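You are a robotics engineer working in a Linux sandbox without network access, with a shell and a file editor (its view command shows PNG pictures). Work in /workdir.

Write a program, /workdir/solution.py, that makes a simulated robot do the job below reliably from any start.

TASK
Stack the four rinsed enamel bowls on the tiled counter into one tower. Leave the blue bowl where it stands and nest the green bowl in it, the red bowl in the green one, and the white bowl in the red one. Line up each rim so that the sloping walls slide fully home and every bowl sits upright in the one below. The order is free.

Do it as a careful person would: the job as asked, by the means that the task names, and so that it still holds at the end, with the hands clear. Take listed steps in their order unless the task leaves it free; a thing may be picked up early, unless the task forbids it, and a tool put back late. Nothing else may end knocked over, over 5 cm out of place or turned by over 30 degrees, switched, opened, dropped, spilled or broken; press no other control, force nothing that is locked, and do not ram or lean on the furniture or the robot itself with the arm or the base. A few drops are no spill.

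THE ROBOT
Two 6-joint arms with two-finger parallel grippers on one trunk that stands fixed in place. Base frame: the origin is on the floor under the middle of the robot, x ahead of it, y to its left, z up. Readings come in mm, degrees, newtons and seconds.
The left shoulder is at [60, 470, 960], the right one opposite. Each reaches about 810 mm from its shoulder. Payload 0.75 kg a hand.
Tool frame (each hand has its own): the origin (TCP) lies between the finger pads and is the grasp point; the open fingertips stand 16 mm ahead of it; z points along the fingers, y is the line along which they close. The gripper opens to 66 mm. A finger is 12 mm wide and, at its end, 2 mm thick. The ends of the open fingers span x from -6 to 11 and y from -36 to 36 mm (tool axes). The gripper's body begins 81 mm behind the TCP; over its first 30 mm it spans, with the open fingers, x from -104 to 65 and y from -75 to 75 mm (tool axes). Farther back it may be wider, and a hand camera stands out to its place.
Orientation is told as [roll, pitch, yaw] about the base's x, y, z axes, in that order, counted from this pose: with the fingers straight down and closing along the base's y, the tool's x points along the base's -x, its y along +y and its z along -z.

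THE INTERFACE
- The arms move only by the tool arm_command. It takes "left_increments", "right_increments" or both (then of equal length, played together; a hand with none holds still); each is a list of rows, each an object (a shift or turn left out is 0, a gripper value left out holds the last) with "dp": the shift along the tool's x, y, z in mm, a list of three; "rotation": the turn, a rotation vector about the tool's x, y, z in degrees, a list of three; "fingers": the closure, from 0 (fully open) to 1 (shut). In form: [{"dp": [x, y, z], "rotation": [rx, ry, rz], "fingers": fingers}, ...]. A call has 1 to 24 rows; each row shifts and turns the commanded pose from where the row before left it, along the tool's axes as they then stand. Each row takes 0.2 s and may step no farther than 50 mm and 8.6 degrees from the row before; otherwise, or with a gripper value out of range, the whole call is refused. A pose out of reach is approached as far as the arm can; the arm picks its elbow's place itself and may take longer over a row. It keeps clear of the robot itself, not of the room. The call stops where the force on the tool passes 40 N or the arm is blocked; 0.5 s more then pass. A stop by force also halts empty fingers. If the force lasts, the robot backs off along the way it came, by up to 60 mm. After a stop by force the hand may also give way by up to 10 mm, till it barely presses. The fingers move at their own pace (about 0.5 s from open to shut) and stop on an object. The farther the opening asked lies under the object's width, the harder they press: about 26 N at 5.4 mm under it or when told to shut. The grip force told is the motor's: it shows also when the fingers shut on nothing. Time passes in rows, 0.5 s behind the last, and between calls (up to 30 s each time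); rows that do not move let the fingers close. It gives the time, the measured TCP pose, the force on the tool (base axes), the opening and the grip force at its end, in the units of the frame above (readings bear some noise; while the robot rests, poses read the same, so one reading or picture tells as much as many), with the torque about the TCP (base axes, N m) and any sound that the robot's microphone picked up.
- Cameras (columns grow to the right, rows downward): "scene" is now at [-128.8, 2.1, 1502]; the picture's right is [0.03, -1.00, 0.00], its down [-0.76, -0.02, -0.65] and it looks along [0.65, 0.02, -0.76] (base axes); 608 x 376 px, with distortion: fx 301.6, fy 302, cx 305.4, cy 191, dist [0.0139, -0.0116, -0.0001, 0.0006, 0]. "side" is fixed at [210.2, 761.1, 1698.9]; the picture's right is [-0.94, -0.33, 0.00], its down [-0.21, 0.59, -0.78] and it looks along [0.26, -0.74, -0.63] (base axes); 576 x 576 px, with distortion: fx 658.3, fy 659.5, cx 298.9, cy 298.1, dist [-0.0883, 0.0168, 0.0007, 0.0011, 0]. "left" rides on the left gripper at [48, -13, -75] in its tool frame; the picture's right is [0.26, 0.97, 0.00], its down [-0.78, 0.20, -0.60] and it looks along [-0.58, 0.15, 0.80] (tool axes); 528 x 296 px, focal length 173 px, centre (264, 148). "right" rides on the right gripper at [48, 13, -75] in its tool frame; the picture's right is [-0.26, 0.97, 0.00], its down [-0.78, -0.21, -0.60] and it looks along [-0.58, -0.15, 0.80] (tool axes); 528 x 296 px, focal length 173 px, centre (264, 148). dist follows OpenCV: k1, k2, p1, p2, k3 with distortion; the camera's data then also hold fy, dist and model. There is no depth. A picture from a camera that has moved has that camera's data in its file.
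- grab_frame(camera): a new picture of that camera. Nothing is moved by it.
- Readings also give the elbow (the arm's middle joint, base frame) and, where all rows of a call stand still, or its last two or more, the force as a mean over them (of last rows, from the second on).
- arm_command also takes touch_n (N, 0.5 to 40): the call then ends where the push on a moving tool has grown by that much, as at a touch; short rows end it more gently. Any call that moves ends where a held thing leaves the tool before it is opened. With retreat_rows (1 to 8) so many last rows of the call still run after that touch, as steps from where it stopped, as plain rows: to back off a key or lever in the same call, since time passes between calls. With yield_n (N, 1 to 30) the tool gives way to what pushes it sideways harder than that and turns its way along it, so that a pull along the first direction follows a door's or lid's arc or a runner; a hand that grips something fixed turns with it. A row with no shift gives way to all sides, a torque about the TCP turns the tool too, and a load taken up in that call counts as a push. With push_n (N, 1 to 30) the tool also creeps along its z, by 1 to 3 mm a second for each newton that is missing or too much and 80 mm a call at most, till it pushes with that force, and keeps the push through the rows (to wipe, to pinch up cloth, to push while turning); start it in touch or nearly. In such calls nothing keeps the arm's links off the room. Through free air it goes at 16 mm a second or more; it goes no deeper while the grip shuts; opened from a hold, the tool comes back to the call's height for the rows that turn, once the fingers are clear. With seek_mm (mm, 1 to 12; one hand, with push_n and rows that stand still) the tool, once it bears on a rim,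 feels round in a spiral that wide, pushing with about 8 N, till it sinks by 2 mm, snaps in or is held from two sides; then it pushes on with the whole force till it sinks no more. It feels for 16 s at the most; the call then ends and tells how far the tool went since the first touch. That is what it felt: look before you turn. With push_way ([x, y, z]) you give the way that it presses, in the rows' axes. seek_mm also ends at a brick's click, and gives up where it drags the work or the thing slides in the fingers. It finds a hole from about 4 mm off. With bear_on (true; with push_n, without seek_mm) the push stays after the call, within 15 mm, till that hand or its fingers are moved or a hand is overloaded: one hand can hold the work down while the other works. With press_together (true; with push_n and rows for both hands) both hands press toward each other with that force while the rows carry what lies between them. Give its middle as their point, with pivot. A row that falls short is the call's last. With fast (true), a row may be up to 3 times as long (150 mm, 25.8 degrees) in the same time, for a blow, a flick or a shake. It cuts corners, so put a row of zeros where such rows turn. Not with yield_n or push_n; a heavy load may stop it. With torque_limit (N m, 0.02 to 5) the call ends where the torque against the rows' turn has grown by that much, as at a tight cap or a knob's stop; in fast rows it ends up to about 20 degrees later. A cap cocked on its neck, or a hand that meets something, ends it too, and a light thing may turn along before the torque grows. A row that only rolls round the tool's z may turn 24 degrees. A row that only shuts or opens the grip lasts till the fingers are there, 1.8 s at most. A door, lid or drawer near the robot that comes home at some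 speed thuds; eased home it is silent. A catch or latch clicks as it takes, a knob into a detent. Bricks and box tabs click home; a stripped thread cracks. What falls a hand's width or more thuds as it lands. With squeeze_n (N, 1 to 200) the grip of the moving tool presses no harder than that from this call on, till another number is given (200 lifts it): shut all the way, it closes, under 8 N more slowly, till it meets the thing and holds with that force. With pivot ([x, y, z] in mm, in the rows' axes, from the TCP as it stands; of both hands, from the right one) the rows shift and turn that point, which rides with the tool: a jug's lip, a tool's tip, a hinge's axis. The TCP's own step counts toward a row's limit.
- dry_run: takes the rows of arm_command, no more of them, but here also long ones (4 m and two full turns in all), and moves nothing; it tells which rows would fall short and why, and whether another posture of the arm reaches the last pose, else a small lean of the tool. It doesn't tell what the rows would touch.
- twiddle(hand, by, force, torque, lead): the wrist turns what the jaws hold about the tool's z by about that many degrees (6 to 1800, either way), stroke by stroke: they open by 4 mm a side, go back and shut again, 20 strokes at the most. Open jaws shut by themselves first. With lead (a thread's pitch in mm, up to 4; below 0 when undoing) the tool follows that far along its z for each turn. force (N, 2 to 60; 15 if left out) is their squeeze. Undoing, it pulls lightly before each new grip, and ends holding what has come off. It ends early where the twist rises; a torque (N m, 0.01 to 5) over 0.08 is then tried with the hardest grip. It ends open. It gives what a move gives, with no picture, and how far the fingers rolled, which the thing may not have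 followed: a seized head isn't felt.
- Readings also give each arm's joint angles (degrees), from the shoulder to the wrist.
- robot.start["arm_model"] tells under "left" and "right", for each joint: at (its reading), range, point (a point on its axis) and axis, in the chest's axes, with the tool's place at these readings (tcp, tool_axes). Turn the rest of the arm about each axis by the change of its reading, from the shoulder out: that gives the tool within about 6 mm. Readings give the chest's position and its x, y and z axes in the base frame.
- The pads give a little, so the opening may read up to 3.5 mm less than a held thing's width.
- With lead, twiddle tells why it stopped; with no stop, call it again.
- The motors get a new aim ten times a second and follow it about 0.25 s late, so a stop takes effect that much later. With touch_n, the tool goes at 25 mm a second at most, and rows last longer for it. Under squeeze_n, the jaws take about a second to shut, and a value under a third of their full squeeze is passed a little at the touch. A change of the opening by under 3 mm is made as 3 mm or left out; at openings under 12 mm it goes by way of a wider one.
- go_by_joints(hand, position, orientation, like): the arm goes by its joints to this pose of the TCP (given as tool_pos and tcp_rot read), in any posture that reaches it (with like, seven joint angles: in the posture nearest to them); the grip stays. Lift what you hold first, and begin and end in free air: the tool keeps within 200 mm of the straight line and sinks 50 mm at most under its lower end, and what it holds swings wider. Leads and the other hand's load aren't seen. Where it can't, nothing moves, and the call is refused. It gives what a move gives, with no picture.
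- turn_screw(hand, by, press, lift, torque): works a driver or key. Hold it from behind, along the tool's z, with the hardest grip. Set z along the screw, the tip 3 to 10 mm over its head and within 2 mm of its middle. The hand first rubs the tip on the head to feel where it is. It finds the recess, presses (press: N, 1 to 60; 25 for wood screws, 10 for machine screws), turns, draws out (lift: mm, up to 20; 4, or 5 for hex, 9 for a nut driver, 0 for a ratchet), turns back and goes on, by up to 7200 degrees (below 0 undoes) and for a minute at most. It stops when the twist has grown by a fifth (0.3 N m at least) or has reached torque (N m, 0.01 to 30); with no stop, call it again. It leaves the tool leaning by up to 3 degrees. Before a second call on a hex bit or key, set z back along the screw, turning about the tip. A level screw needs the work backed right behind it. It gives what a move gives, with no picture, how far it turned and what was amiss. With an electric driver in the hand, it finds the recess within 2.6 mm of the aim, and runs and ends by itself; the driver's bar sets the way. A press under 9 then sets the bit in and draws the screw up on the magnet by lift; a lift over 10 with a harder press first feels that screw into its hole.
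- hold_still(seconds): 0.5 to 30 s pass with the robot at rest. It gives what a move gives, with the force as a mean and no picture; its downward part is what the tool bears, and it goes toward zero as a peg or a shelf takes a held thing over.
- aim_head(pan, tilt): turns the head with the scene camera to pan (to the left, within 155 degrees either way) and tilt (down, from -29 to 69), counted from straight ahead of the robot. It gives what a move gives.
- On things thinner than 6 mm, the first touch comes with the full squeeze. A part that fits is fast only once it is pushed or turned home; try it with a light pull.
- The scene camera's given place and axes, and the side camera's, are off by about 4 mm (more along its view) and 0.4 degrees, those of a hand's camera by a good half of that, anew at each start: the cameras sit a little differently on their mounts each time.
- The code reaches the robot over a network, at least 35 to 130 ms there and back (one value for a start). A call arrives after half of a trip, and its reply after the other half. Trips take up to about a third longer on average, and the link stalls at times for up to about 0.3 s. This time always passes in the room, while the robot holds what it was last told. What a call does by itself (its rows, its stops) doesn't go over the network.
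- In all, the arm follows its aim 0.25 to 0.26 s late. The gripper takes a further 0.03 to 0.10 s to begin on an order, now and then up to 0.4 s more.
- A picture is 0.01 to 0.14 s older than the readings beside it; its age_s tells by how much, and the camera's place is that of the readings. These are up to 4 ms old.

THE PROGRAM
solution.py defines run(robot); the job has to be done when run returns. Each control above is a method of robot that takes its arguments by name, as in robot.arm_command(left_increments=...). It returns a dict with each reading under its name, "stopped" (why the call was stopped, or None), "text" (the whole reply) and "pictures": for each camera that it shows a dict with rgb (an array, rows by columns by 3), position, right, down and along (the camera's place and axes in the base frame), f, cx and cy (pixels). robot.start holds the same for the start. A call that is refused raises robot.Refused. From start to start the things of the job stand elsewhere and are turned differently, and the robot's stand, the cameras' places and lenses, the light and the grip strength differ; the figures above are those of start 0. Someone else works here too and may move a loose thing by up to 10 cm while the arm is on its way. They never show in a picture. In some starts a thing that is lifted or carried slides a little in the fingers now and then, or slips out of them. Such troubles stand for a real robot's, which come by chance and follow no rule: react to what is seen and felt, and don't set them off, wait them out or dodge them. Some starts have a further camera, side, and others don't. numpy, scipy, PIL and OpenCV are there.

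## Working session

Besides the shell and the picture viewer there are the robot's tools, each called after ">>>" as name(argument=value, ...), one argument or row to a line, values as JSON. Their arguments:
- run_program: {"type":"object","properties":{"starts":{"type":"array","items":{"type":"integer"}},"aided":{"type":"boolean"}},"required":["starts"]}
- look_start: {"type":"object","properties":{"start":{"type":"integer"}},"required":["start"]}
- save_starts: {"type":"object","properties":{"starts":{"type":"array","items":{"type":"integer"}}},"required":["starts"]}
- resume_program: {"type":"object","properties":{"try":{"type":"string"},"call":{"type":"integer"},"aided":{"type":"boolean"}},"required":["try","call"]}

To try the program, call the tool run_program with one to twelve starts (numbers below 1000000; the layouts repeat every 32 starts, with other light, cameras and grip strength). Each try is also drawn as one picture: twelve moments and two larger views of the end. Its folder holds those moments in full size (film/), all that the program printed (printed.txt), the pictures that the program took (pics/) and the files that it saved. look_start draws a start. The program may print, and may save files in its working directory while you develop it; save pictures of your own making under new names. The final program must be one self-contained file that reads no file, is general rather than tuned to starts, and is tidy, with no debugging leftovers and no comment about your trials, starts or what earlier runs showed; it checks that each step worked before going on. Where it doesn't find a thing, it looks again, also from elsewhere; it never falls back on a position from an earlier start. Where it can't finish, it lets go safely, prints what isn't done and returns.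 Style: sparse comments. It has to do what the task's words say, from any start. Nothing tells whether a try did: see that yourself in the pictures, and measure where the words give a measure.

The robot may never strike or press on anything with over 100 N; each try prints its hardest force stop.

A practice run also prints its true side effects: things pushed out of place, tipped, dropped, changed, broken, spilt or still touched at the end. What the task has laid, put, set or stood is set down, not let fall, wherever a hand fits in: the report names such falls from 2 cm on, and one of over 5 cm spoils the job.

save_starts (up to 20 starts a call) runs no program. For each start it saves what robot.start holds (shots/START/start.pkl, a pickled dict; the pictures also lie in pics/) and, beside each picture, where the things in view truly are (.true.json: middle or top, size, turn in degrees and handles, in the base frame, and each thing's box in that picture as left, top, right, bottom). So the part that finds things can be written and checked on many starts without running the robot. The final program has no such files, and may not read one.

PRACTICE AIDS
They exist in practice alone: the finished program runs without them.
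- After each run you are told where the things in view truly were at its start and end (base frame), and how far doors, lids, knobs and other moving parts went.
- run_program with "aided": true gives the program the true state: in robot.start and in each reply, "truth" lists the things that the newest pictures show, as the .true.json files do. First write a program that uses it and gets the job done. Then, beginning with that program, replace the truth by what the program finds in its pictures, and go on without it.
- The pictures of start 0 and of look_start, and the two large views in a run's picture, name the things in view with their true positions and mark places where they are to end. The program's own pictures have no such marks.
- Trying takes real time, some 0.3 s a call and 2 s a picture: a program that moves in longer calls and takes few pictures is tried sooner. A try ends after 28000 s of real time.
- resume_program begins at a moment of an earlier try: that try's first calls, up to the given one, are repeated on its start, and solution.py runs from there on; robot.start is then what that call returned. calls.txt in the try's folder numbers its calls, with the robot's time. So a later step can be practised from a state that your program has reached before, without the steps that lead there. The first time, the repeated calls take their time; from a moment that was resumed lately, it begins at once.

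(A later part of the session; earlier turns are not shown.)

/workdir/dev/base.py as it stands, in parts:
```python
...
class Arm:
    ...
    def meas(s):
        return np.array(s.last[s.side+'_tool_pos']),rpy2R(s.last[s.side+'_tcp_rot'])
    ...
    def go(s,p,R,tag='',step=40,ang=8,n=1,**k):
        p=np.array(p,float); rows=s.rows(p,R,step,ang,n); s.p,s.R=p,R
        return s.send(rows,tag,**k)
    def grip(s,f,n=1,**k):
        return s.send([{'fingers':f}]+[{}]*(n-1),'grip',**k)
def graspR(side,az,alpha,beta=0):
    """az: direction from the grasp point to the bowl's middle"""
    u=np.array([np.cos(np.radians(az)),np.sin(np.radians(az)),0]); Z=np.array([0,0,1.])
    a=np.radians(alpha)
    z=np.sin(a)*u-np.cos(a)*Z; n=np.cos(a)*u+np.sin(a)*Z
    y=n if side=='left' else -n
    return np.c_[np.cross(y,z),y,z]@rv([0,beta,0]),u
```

View /workdir/runs/003_start0/film.png

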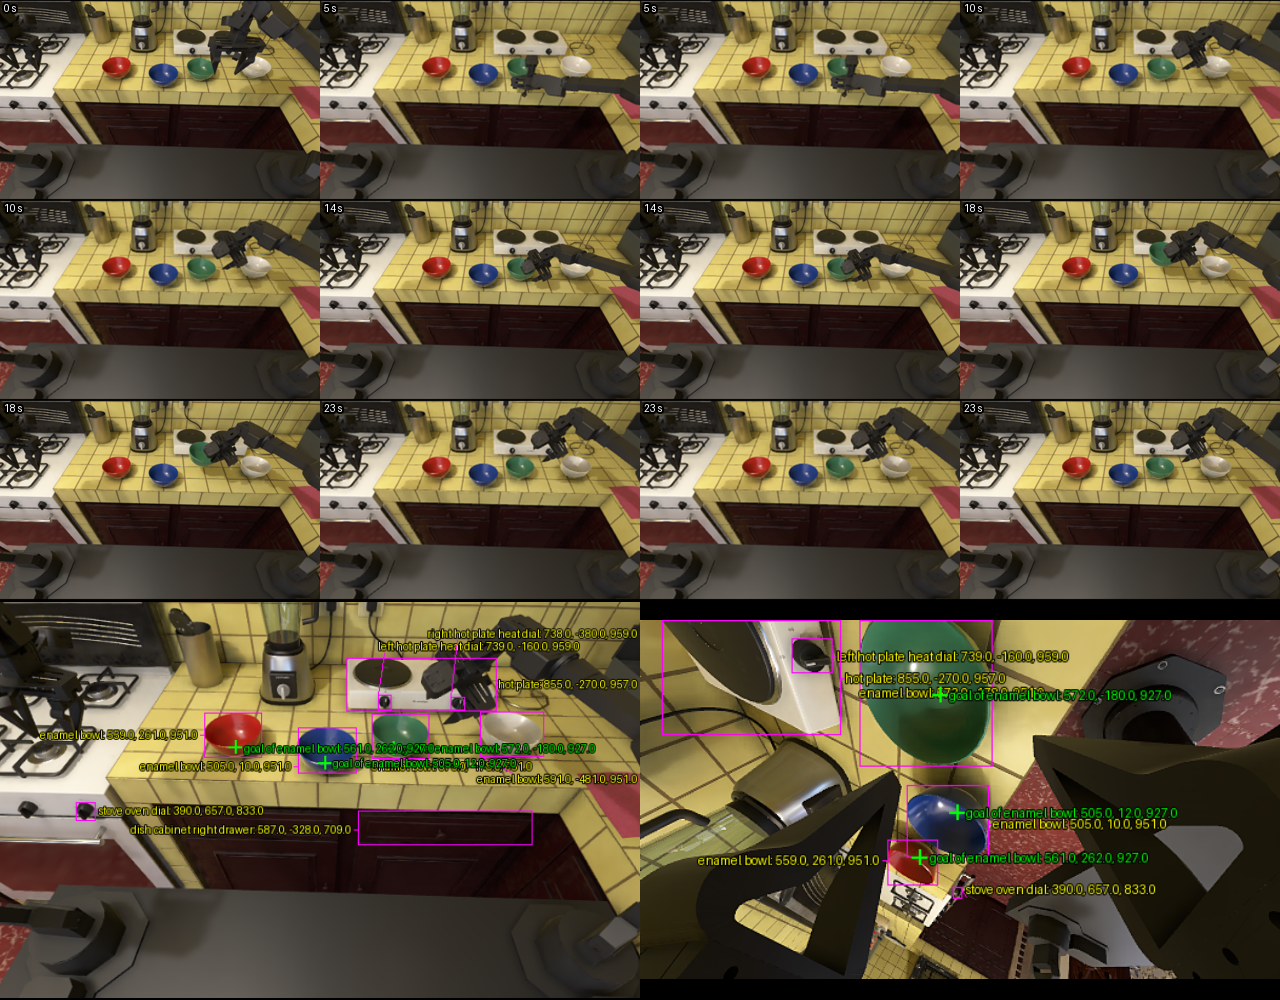

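```bash
cd /workdir; cat > dev/mont.py <<'E'
import sys
from PIL import Image, ImageDraw
out,cols,sc=sys.argv[1],int(sys.argv[2]),float(sys.argv[3]); fs=sys.argv[4:]
ims=[Image.open(f).convert('RGB') for f in fs]
ims=[i.resize((int(i.width*sc),int(i.height*sc)),Image.LANCZOS) for i in ims]
w=max(i.width for i in ims);h=max(i.height for i in ims)
M=Image.new('RGB',(w*cols,h*((len(ims)+cols-1)//cols)))
for k,(i,f) in enumerate(zip(ims,fs)):
    ImageDraw.Draw(i).text((4,4),f[-32:],fill=(255,0,255)); M.paste(i,(w*(k%cols),h*(k//cols)))
M.save(out)
E
python3 dev/mont.py v.png 2 1.6 runs/003_start0/pics/0{07,12,14,17,21,24}_right.png
python3 - <<'E'
from PIL import Image
M=Image.new('RGB',(1500,660))
for k,n in enumerate(['018','022','025']):
    M.paste(Image.open(f'/workdir/runs/003_start0/pics/{n}_side.png').crop((230,120,430,384)).resize((500,660),Image.LANCZOS),(500*k,0))
M.save('/workdir/v2.png')
E
```

```text
(no output)
```

View /workdir/v.png

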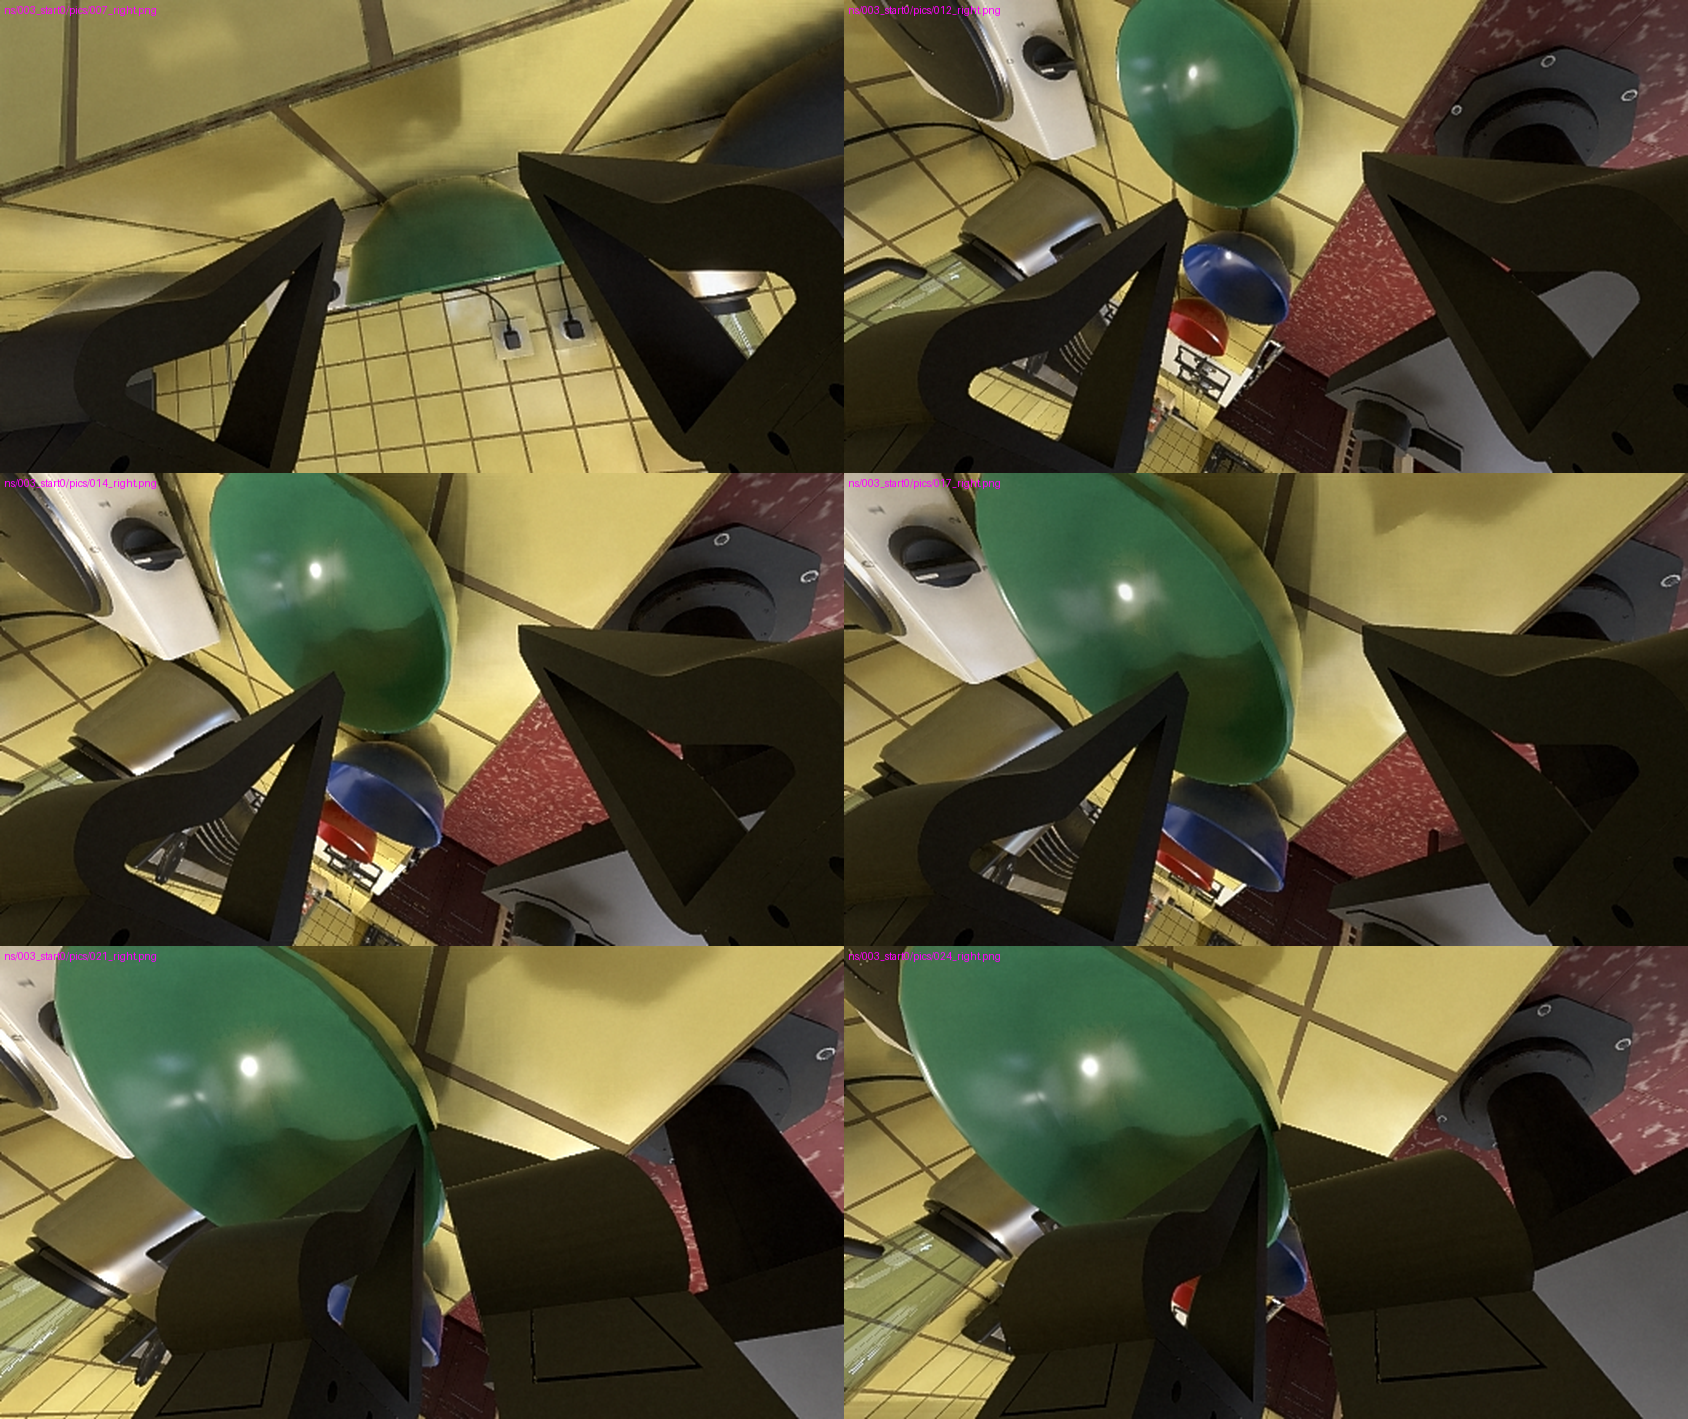

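View /workdir/v2.png

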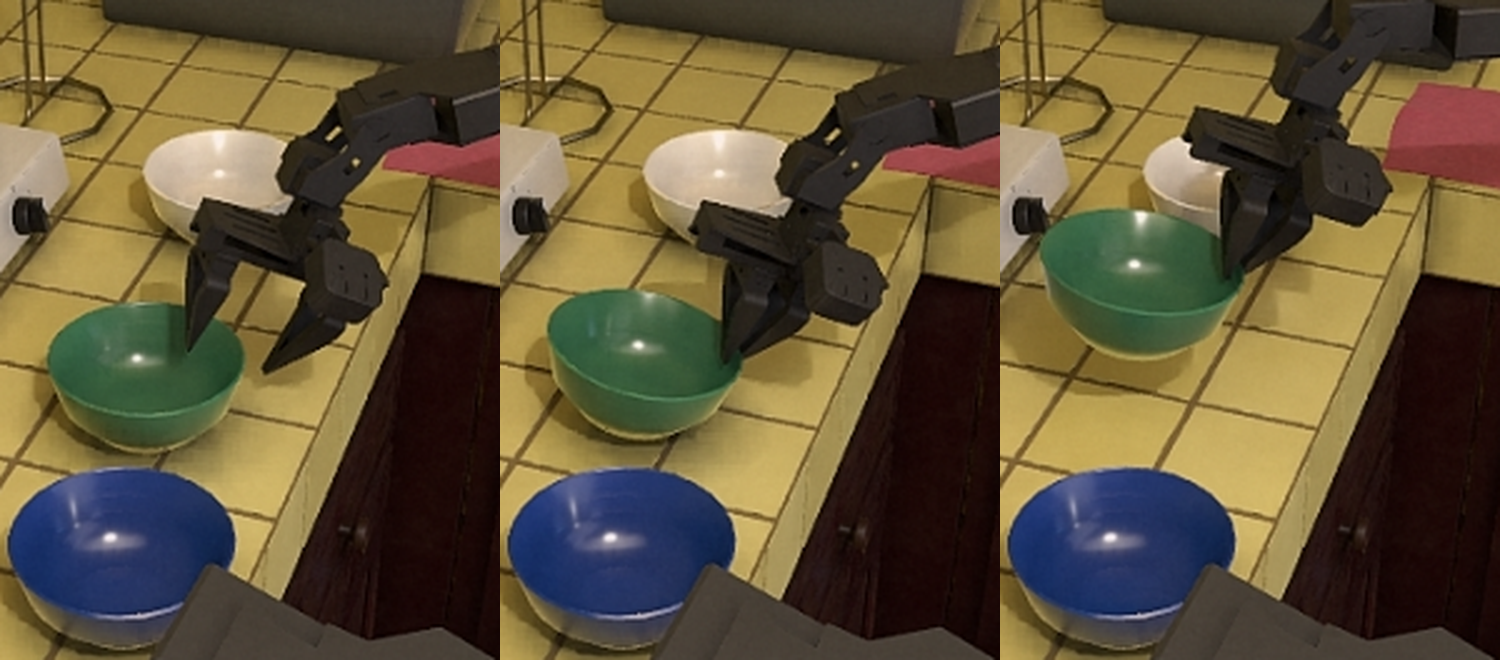

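```bash
cd /workdir; cat > dev/crops.py <<'E'
import pickle,json,numpy as np
from PIL import Image
M=Image.new('RGB',(4*2*220,5*180))
for k,s in enumerate([0,6,8,16,19,21,9,3,17,22]):
    t=json.load(open(f'shots/{s}/pics/000_scene.true.json'))
    im=Image.open(f'shots/{s}/pics/000_scene.png')
    bs=sorted([x['box'] for x in t['things'] if 'box' in x and 'bowl' in x['name']])
    for j,b in enumerate(bs):
        cx,cy=(b[0]+b[2])//2,(b[1]+b[3])//2
        M.paste(im.crop((cx-36,cy-30,cx+37,cy+30)).resize((219,180),Image.BICUBIC),(220*(j+4*(k%2)),180*(k//2)))
M.save('v.png')
im=Image.open('runs/003_start0/pics/007_right.png').crop((200,90,380,210)).resize((1080,720),Image.BICUBIC).save('v2.png')
E
python3 dev/crops.py
```

```text
(no output)
```

View /workdir/v.png

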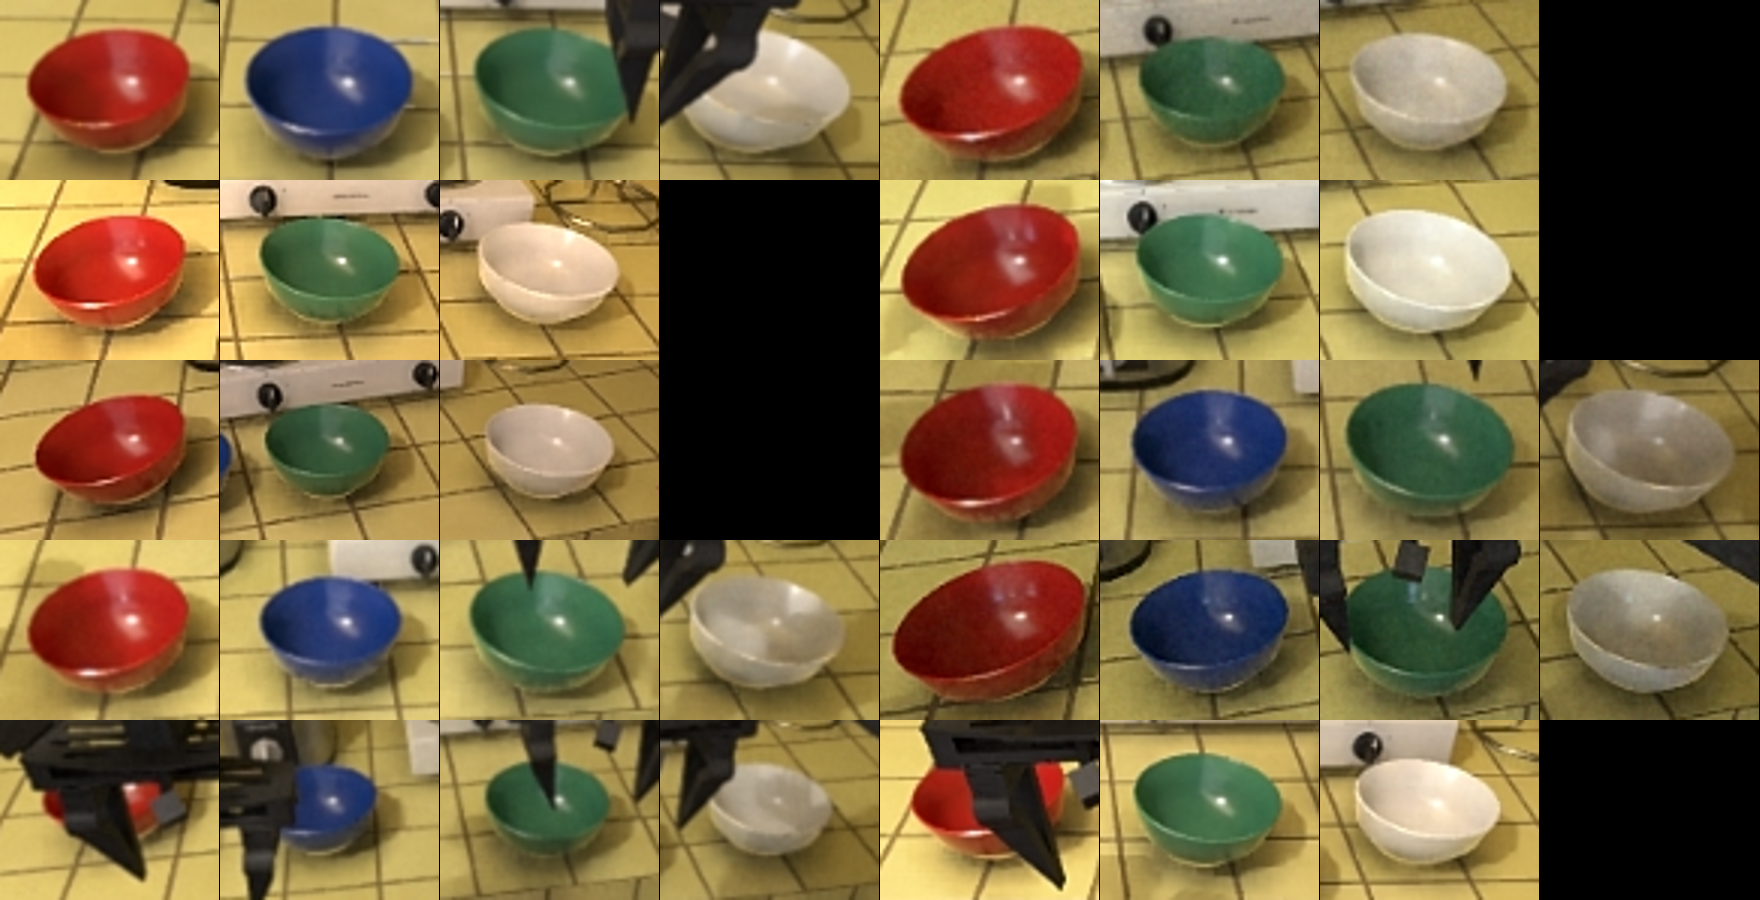

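View /workdir/v2.png

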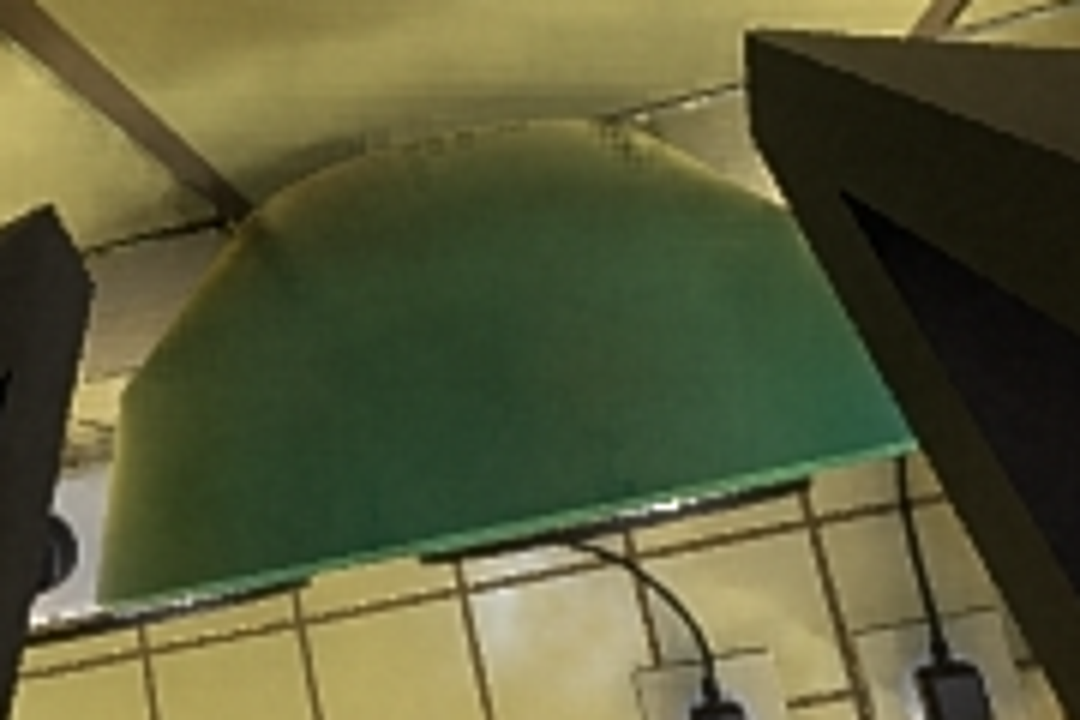

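```bash
cd /workdir; cat >> dev/base.py <<'E'
SH={'left':np.array([60,470,960.]),'right':np.array([60,-470,960.])}
def grasp(side,c,beta,alpha=13,r=69):
    sg=1 if side=='right' else -1
    th=np.degrees(np.arctan2(*(np.array(c[:2])-SH[side][:2])[::-1]))
    psi=np.degrees(np.arctan2(200*np.sin(np.radians(beta)),r+200*np.sin(np.radians(alpha))*np.cos(np.radians(beta))))
    R,u=graspR(side,th-sg*psi,alpha,-beta)
    return np.array([c[0],c[1],0])-u*r,R
def servo(a,p,R,tag='',n=4,tol=1.5,step=40):
    p=np.array(p,float)
    a.go(p+getattr(a,'off',0),R,tag,step=step)
    for i in range(n):
        m,Rm=a.meas(); e=p-m
        if np.abs(e).max()<tol: break
        a.go(a.p+e,a.R,tag+'+')
    print('  ->',p,'miss',a.meas()[0]-p)
def bowls(robot,cams=('scene',)):
    for c in cams: r=robot.grab_frame(camera=c)
    T=[t for t in r['truth'] if 'bowl' in t['name']]
    print('  truth',[(t['centre'],t['tilt'],t['yaw']) if 'centre' in t else ('top',t['top']) for t in T])
    return T
E
cat > dev/e2.py <<'E'
def run(robot):
    a=Arm(robot,'right')
    LOG=[]
    def shot(cams):
        for c in cams:
            r=robot.grab_frame(camera=c); LOG.append((c,r['pictures'][c],r['truth'],a.last))
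        return bowls(robot,())if 0 else print('  truth',[(t['centre'],t['tilt'],t['yaw']) if 'centre' in t else ('top',t['top']) for t in r['truth'] if 'bowl' in t['name']]) or r['truth']
    g=np.array([559,-184,0.])
    for beta in (30,60,45):
        print('BETA',beta)
        p,R=grasp('right',g,beta); p[2]=976
        Z=np.array([0,0,1.])
        a.go(p-R[:,2]*60+Z*100,R,'pre')
        shot(['right'])
        a.go(p-R[:,2]*40+Z*40,R,'pre')
        shot(['right'])
        servo(a,p,R,'at',step=15)
        shot(['right','side'])
        a.grip(1,2)
        shot(['right','side'])
        a.go(p+Z*100,R,'lift',step=15)
        shot(['right','side','scene'])
        if beta==45: break
        servo(a,p,R,'down',step=15)
        a.grip(0,2)
        a.go(p+Z*100,R,'lift',step=15)
        T=shot(['scene'])
        g=np.array(min((t['centre'] for t in T if 'bowl' in t['name'] and 'centre' in t),key=lambda c:np.hypot(c[0]-g[0],c[1]-g[1])))
    p,R=grasp('right',[505,12],45); p[2]=976
    a.go(p+Z*120,R,'over')
    shot(['right','side','scene'])
    servo(a,p+Z*70,R,'over',step=15)
    shot(['right','side','scene'])
    for i in range(13):
        a.go(a.p-Z*5,R,'down'); shot(['side'])
    shot(['right','scene'])
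    a.grip(0.8,2); shot(['side'])
    a.go(a.p+Z*80,R,'up',step=10)
    shot(['right','side','scene'])
    pickle.dump(LOG,open('log.pkl','wb'))
E
cat dev/base.py dev/e2.py > solution.py
```

```text
(no output)
```

>>> run_program(
  starts=[0],
  aided=true,
)

```text
start 0: the program ran to its end; ended at 65 s after 107 calls; force stops 0; side effects: none; picture: runs/004_start0/film.png
truly, at the start (base frame, mm): enamel bowl middle [559.0, -184.0, 951.0], turned 112.0 degrees; enamel bowl top [505.0, 12.0, 924.0], turned -97.0 degrees; enamel bowl middle [559.0, 261.0, 951.0], turned -165.0 degrees; enamel bowl top [560.0, -186.0, 924.0], turned 112.0 degrees; enamel bowl middle [591.0, -481.0, 951.0], turned -54.0 degrees; enamel bowl top [561.0, 262.0, 924.0], turned -165.0 degrees; enamel bowl middle [505.0, 10.0, 951.0], turned -97.0 degrees; stove oven dial middle [390.0, 657.0, 833.0], turned to 0.0 degrees (shut 0.0, open 260.0)
truly, at the end (base frame, mm): enamel bowl middle [509.0, -165.0, 951.0], turned 85.0 degrees; enamel bowl top [505.0, 12.0, 924.0], turned -97.0 degrees; enamel bowl middle [559.0, 261.0, 951.0], turned -165.0 degrees; enamel bowl top [509.0, -167.0, 924.0], turned 85.0 degrees; enamel bowl middle [591.0, -481.0, 951.0], turned -54.0 degrees; enamel bowl middle [505.0, 10.0, 951.0], turned -97.0 degrees; blender speed dial middle [762.0, 150.0, 975.0], turned to 0.0 degrees (shut 0.0, open 110.0); left hot plate heat dial middle [739.0, -160.0, 959.0], turned to 210.0 degrees (shut 210.0, open 0.0); stove oven dial middle [390.0, 657.0, 833.0], turned to 0.0 degrees (shut 0.0, open 260.0); dish cabinet left drawer middle [587.0, 212.0, 709.0], slid to 0.0 (shut 0.0, open 312.0); blender middle [860.0, 150.0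, 1000.0], turned -90.0 degrees; blender jar middle [860.0, 129.0, 1165.0], turned -90.0 degrees
truly, parts that move: stove oven dial turns from 0 (shut) to 260 (open) degrees: 0 at the start, 0 to 0 on the way, 0 at the end; left hot plate heat dial turns from 210 (shut) to 0 (open) degrees: 210 at the start, 210 to 210 on the way, 210 at the end; right hot plate heat dial turns from 210 (shut) to 0 (open) degrees: 210 at the start, 210 to 210 on the way, 210 at the end; dish cabinet right drawer slides from 0 (shut) to 312 (open) mm: 0 at the start, 0 to 0 on the way, 0 at the end; blender speed dial turns from 0 (shut) to 110 (open) degrees: 0 at the start, 0 to 0 on the way, 0 at the end; dish cabinet left drawer slides from 0 (shut) to 312 (open) mm: 0 at the start, 0 to 0 on the way, 0 at the end
 0.0, 71.5, 26.0, 42.9, -53.7] stop None []
  truth [([509.0, -165.0, 951.0], 0, 85.0), ('top', [505.0, 12.0, 924.0]), ([559.0, 261.0, 951.0], 0, -165.0), ('top', [509.0, -167.0, 924.0]), ([591.0, -481.0, 951.0], 0, -54.0), ([505.0, 10.0, 951.0], 0, -97.0)]
down t 59.6 cmd [ 436.2   18.3 1036.4] err [ -0.4  -0.4 -34. ] [-1.7  2.7  0.2] F [5.3, 4.9, 5.5] T [-0.34, 0.23, 0.18] gap 0.0 20.0 q [46.8, 27.7, 0.0, 72.3, 26.4, 42.1, -54.4] stop None []
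  truth [([509.0, -165.0, 951.0], 0, 85.0), ('top', [505.0, 12.0, 924.0]), ([559.0, 261.0, 951.0], 0, -165.0), ('top', [509.0, -167.0, 924.0]), ([591.0, -481.0, 951.0], 0, -54.0), ([505.0, 10.0, 951.0], 0, -97.0)]
down t 60.4 cmd [ 436.2   18.3 1031.4] err [ -0.6  -0.2 -31.1] [-1.5  2.6  0.3] F [3.3, 2.5, 6.3] T [-0.32, 0.24, 0.16] gap 0.0 20.1 q [46.8, 27.7, 0.0, 72.8, 26.8, 41.5, -55.0] stop None []
  truth [([509.0, -165.0, 951.0], 0, 85.0), ('top', [505.0, 12.0, 924.0]), ([559.0, 261.0, 951.0], 0, -165.0), ('top', [509.0, -167.0, 924.0]), ([591.0, -481.0, 951.0], 0, -54.0), ([505.0, 10.0, 951.0], 0, -97.0)]
down t 61.2 cmd [ 436.2   18.3 1026.4] err [ -0.4  -0.4 -29.6] [-1.3  2.4  0.2] F [1.4, 3.0, 6.4] T [-0.29, 0.2, 0.15] gap 0.0 20.6 q [46.8, 27.7, 0.0, 73.5, 27.3, 40.6, -55.6] stop None []
  truth [([509.0, -165.0, 951.0], 0, 85.0), ('top', [505.0, 12.0, 924.0]), ([559.0, 261.0, 951.0], 0, -165.0), ('top', [509.0, -167.0, 924.0]), ([591.0, -481.0, 951.0], 0, -54.0), ([505.0, 10.0, 951.0], 0, -97.0)]
  truth [([509.0, -165.0, 951.0], 0, 85.0), ('top', [505.0, 12.0, 924.0]), ([559.0, 261.0, 951.0], 0, -165.0), ('top', [509.0, -167.0, 924.0]), ([591.0, -481.0, 951.0], 0, -54.0), ([505.0, 10.0, 951.0], 0, -97.0)]
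grip t 63.0 cmd [ 436.2   18.3 1026.4] err [ -1.2  -0.5 -29.9] [-1.4  2.5  0.4] F [-1.5, -0.9, -0.2] T [-0.15, 0.08, 0.04] gap 13.0 0.1 q [46.8, 27.7, 0.0, 73.5, 27.4, 40.8, -55.7] stop None []
  truth [([509.0, -165.0, 951.0], 0, 85.0), ('top', [505.0, 12.0, 924.0]), ([559.0, 261.0, 951.0], 0, -165.0), ('top', [509.0, -167.0, 924.0]), ([591.0, -481.0, 951.0], 0, -54.0), ([505.0, 10.0, 951.0], 0, -97.0)]
up t 65.2 cmd [ 436.2   18.3 1106.4] err [  1.8   2.2 -44.4] [-2.1  3.2  0.2] F [-8.1, -9.7, -6.9] T [0.3, -0.16, -0.12] gap 13.0 0.0 q [46.9, 27.8, 0.0, 60.3, 21.8, 53.5, -47.4] stop None []
  truth [([509.0, -165.0, 951.0], 0, 85.0), ('top', [505.0, 12.0, 924.0]), ([559.0, 261.0, 951.0], 0, -165.0), ('top', [509.0, -167.0, 924.0]), ([591.0, -481.0, 951.0], 0, -54.0), ([505.0, 10.0, 951.0], 0, -97.0)]
```

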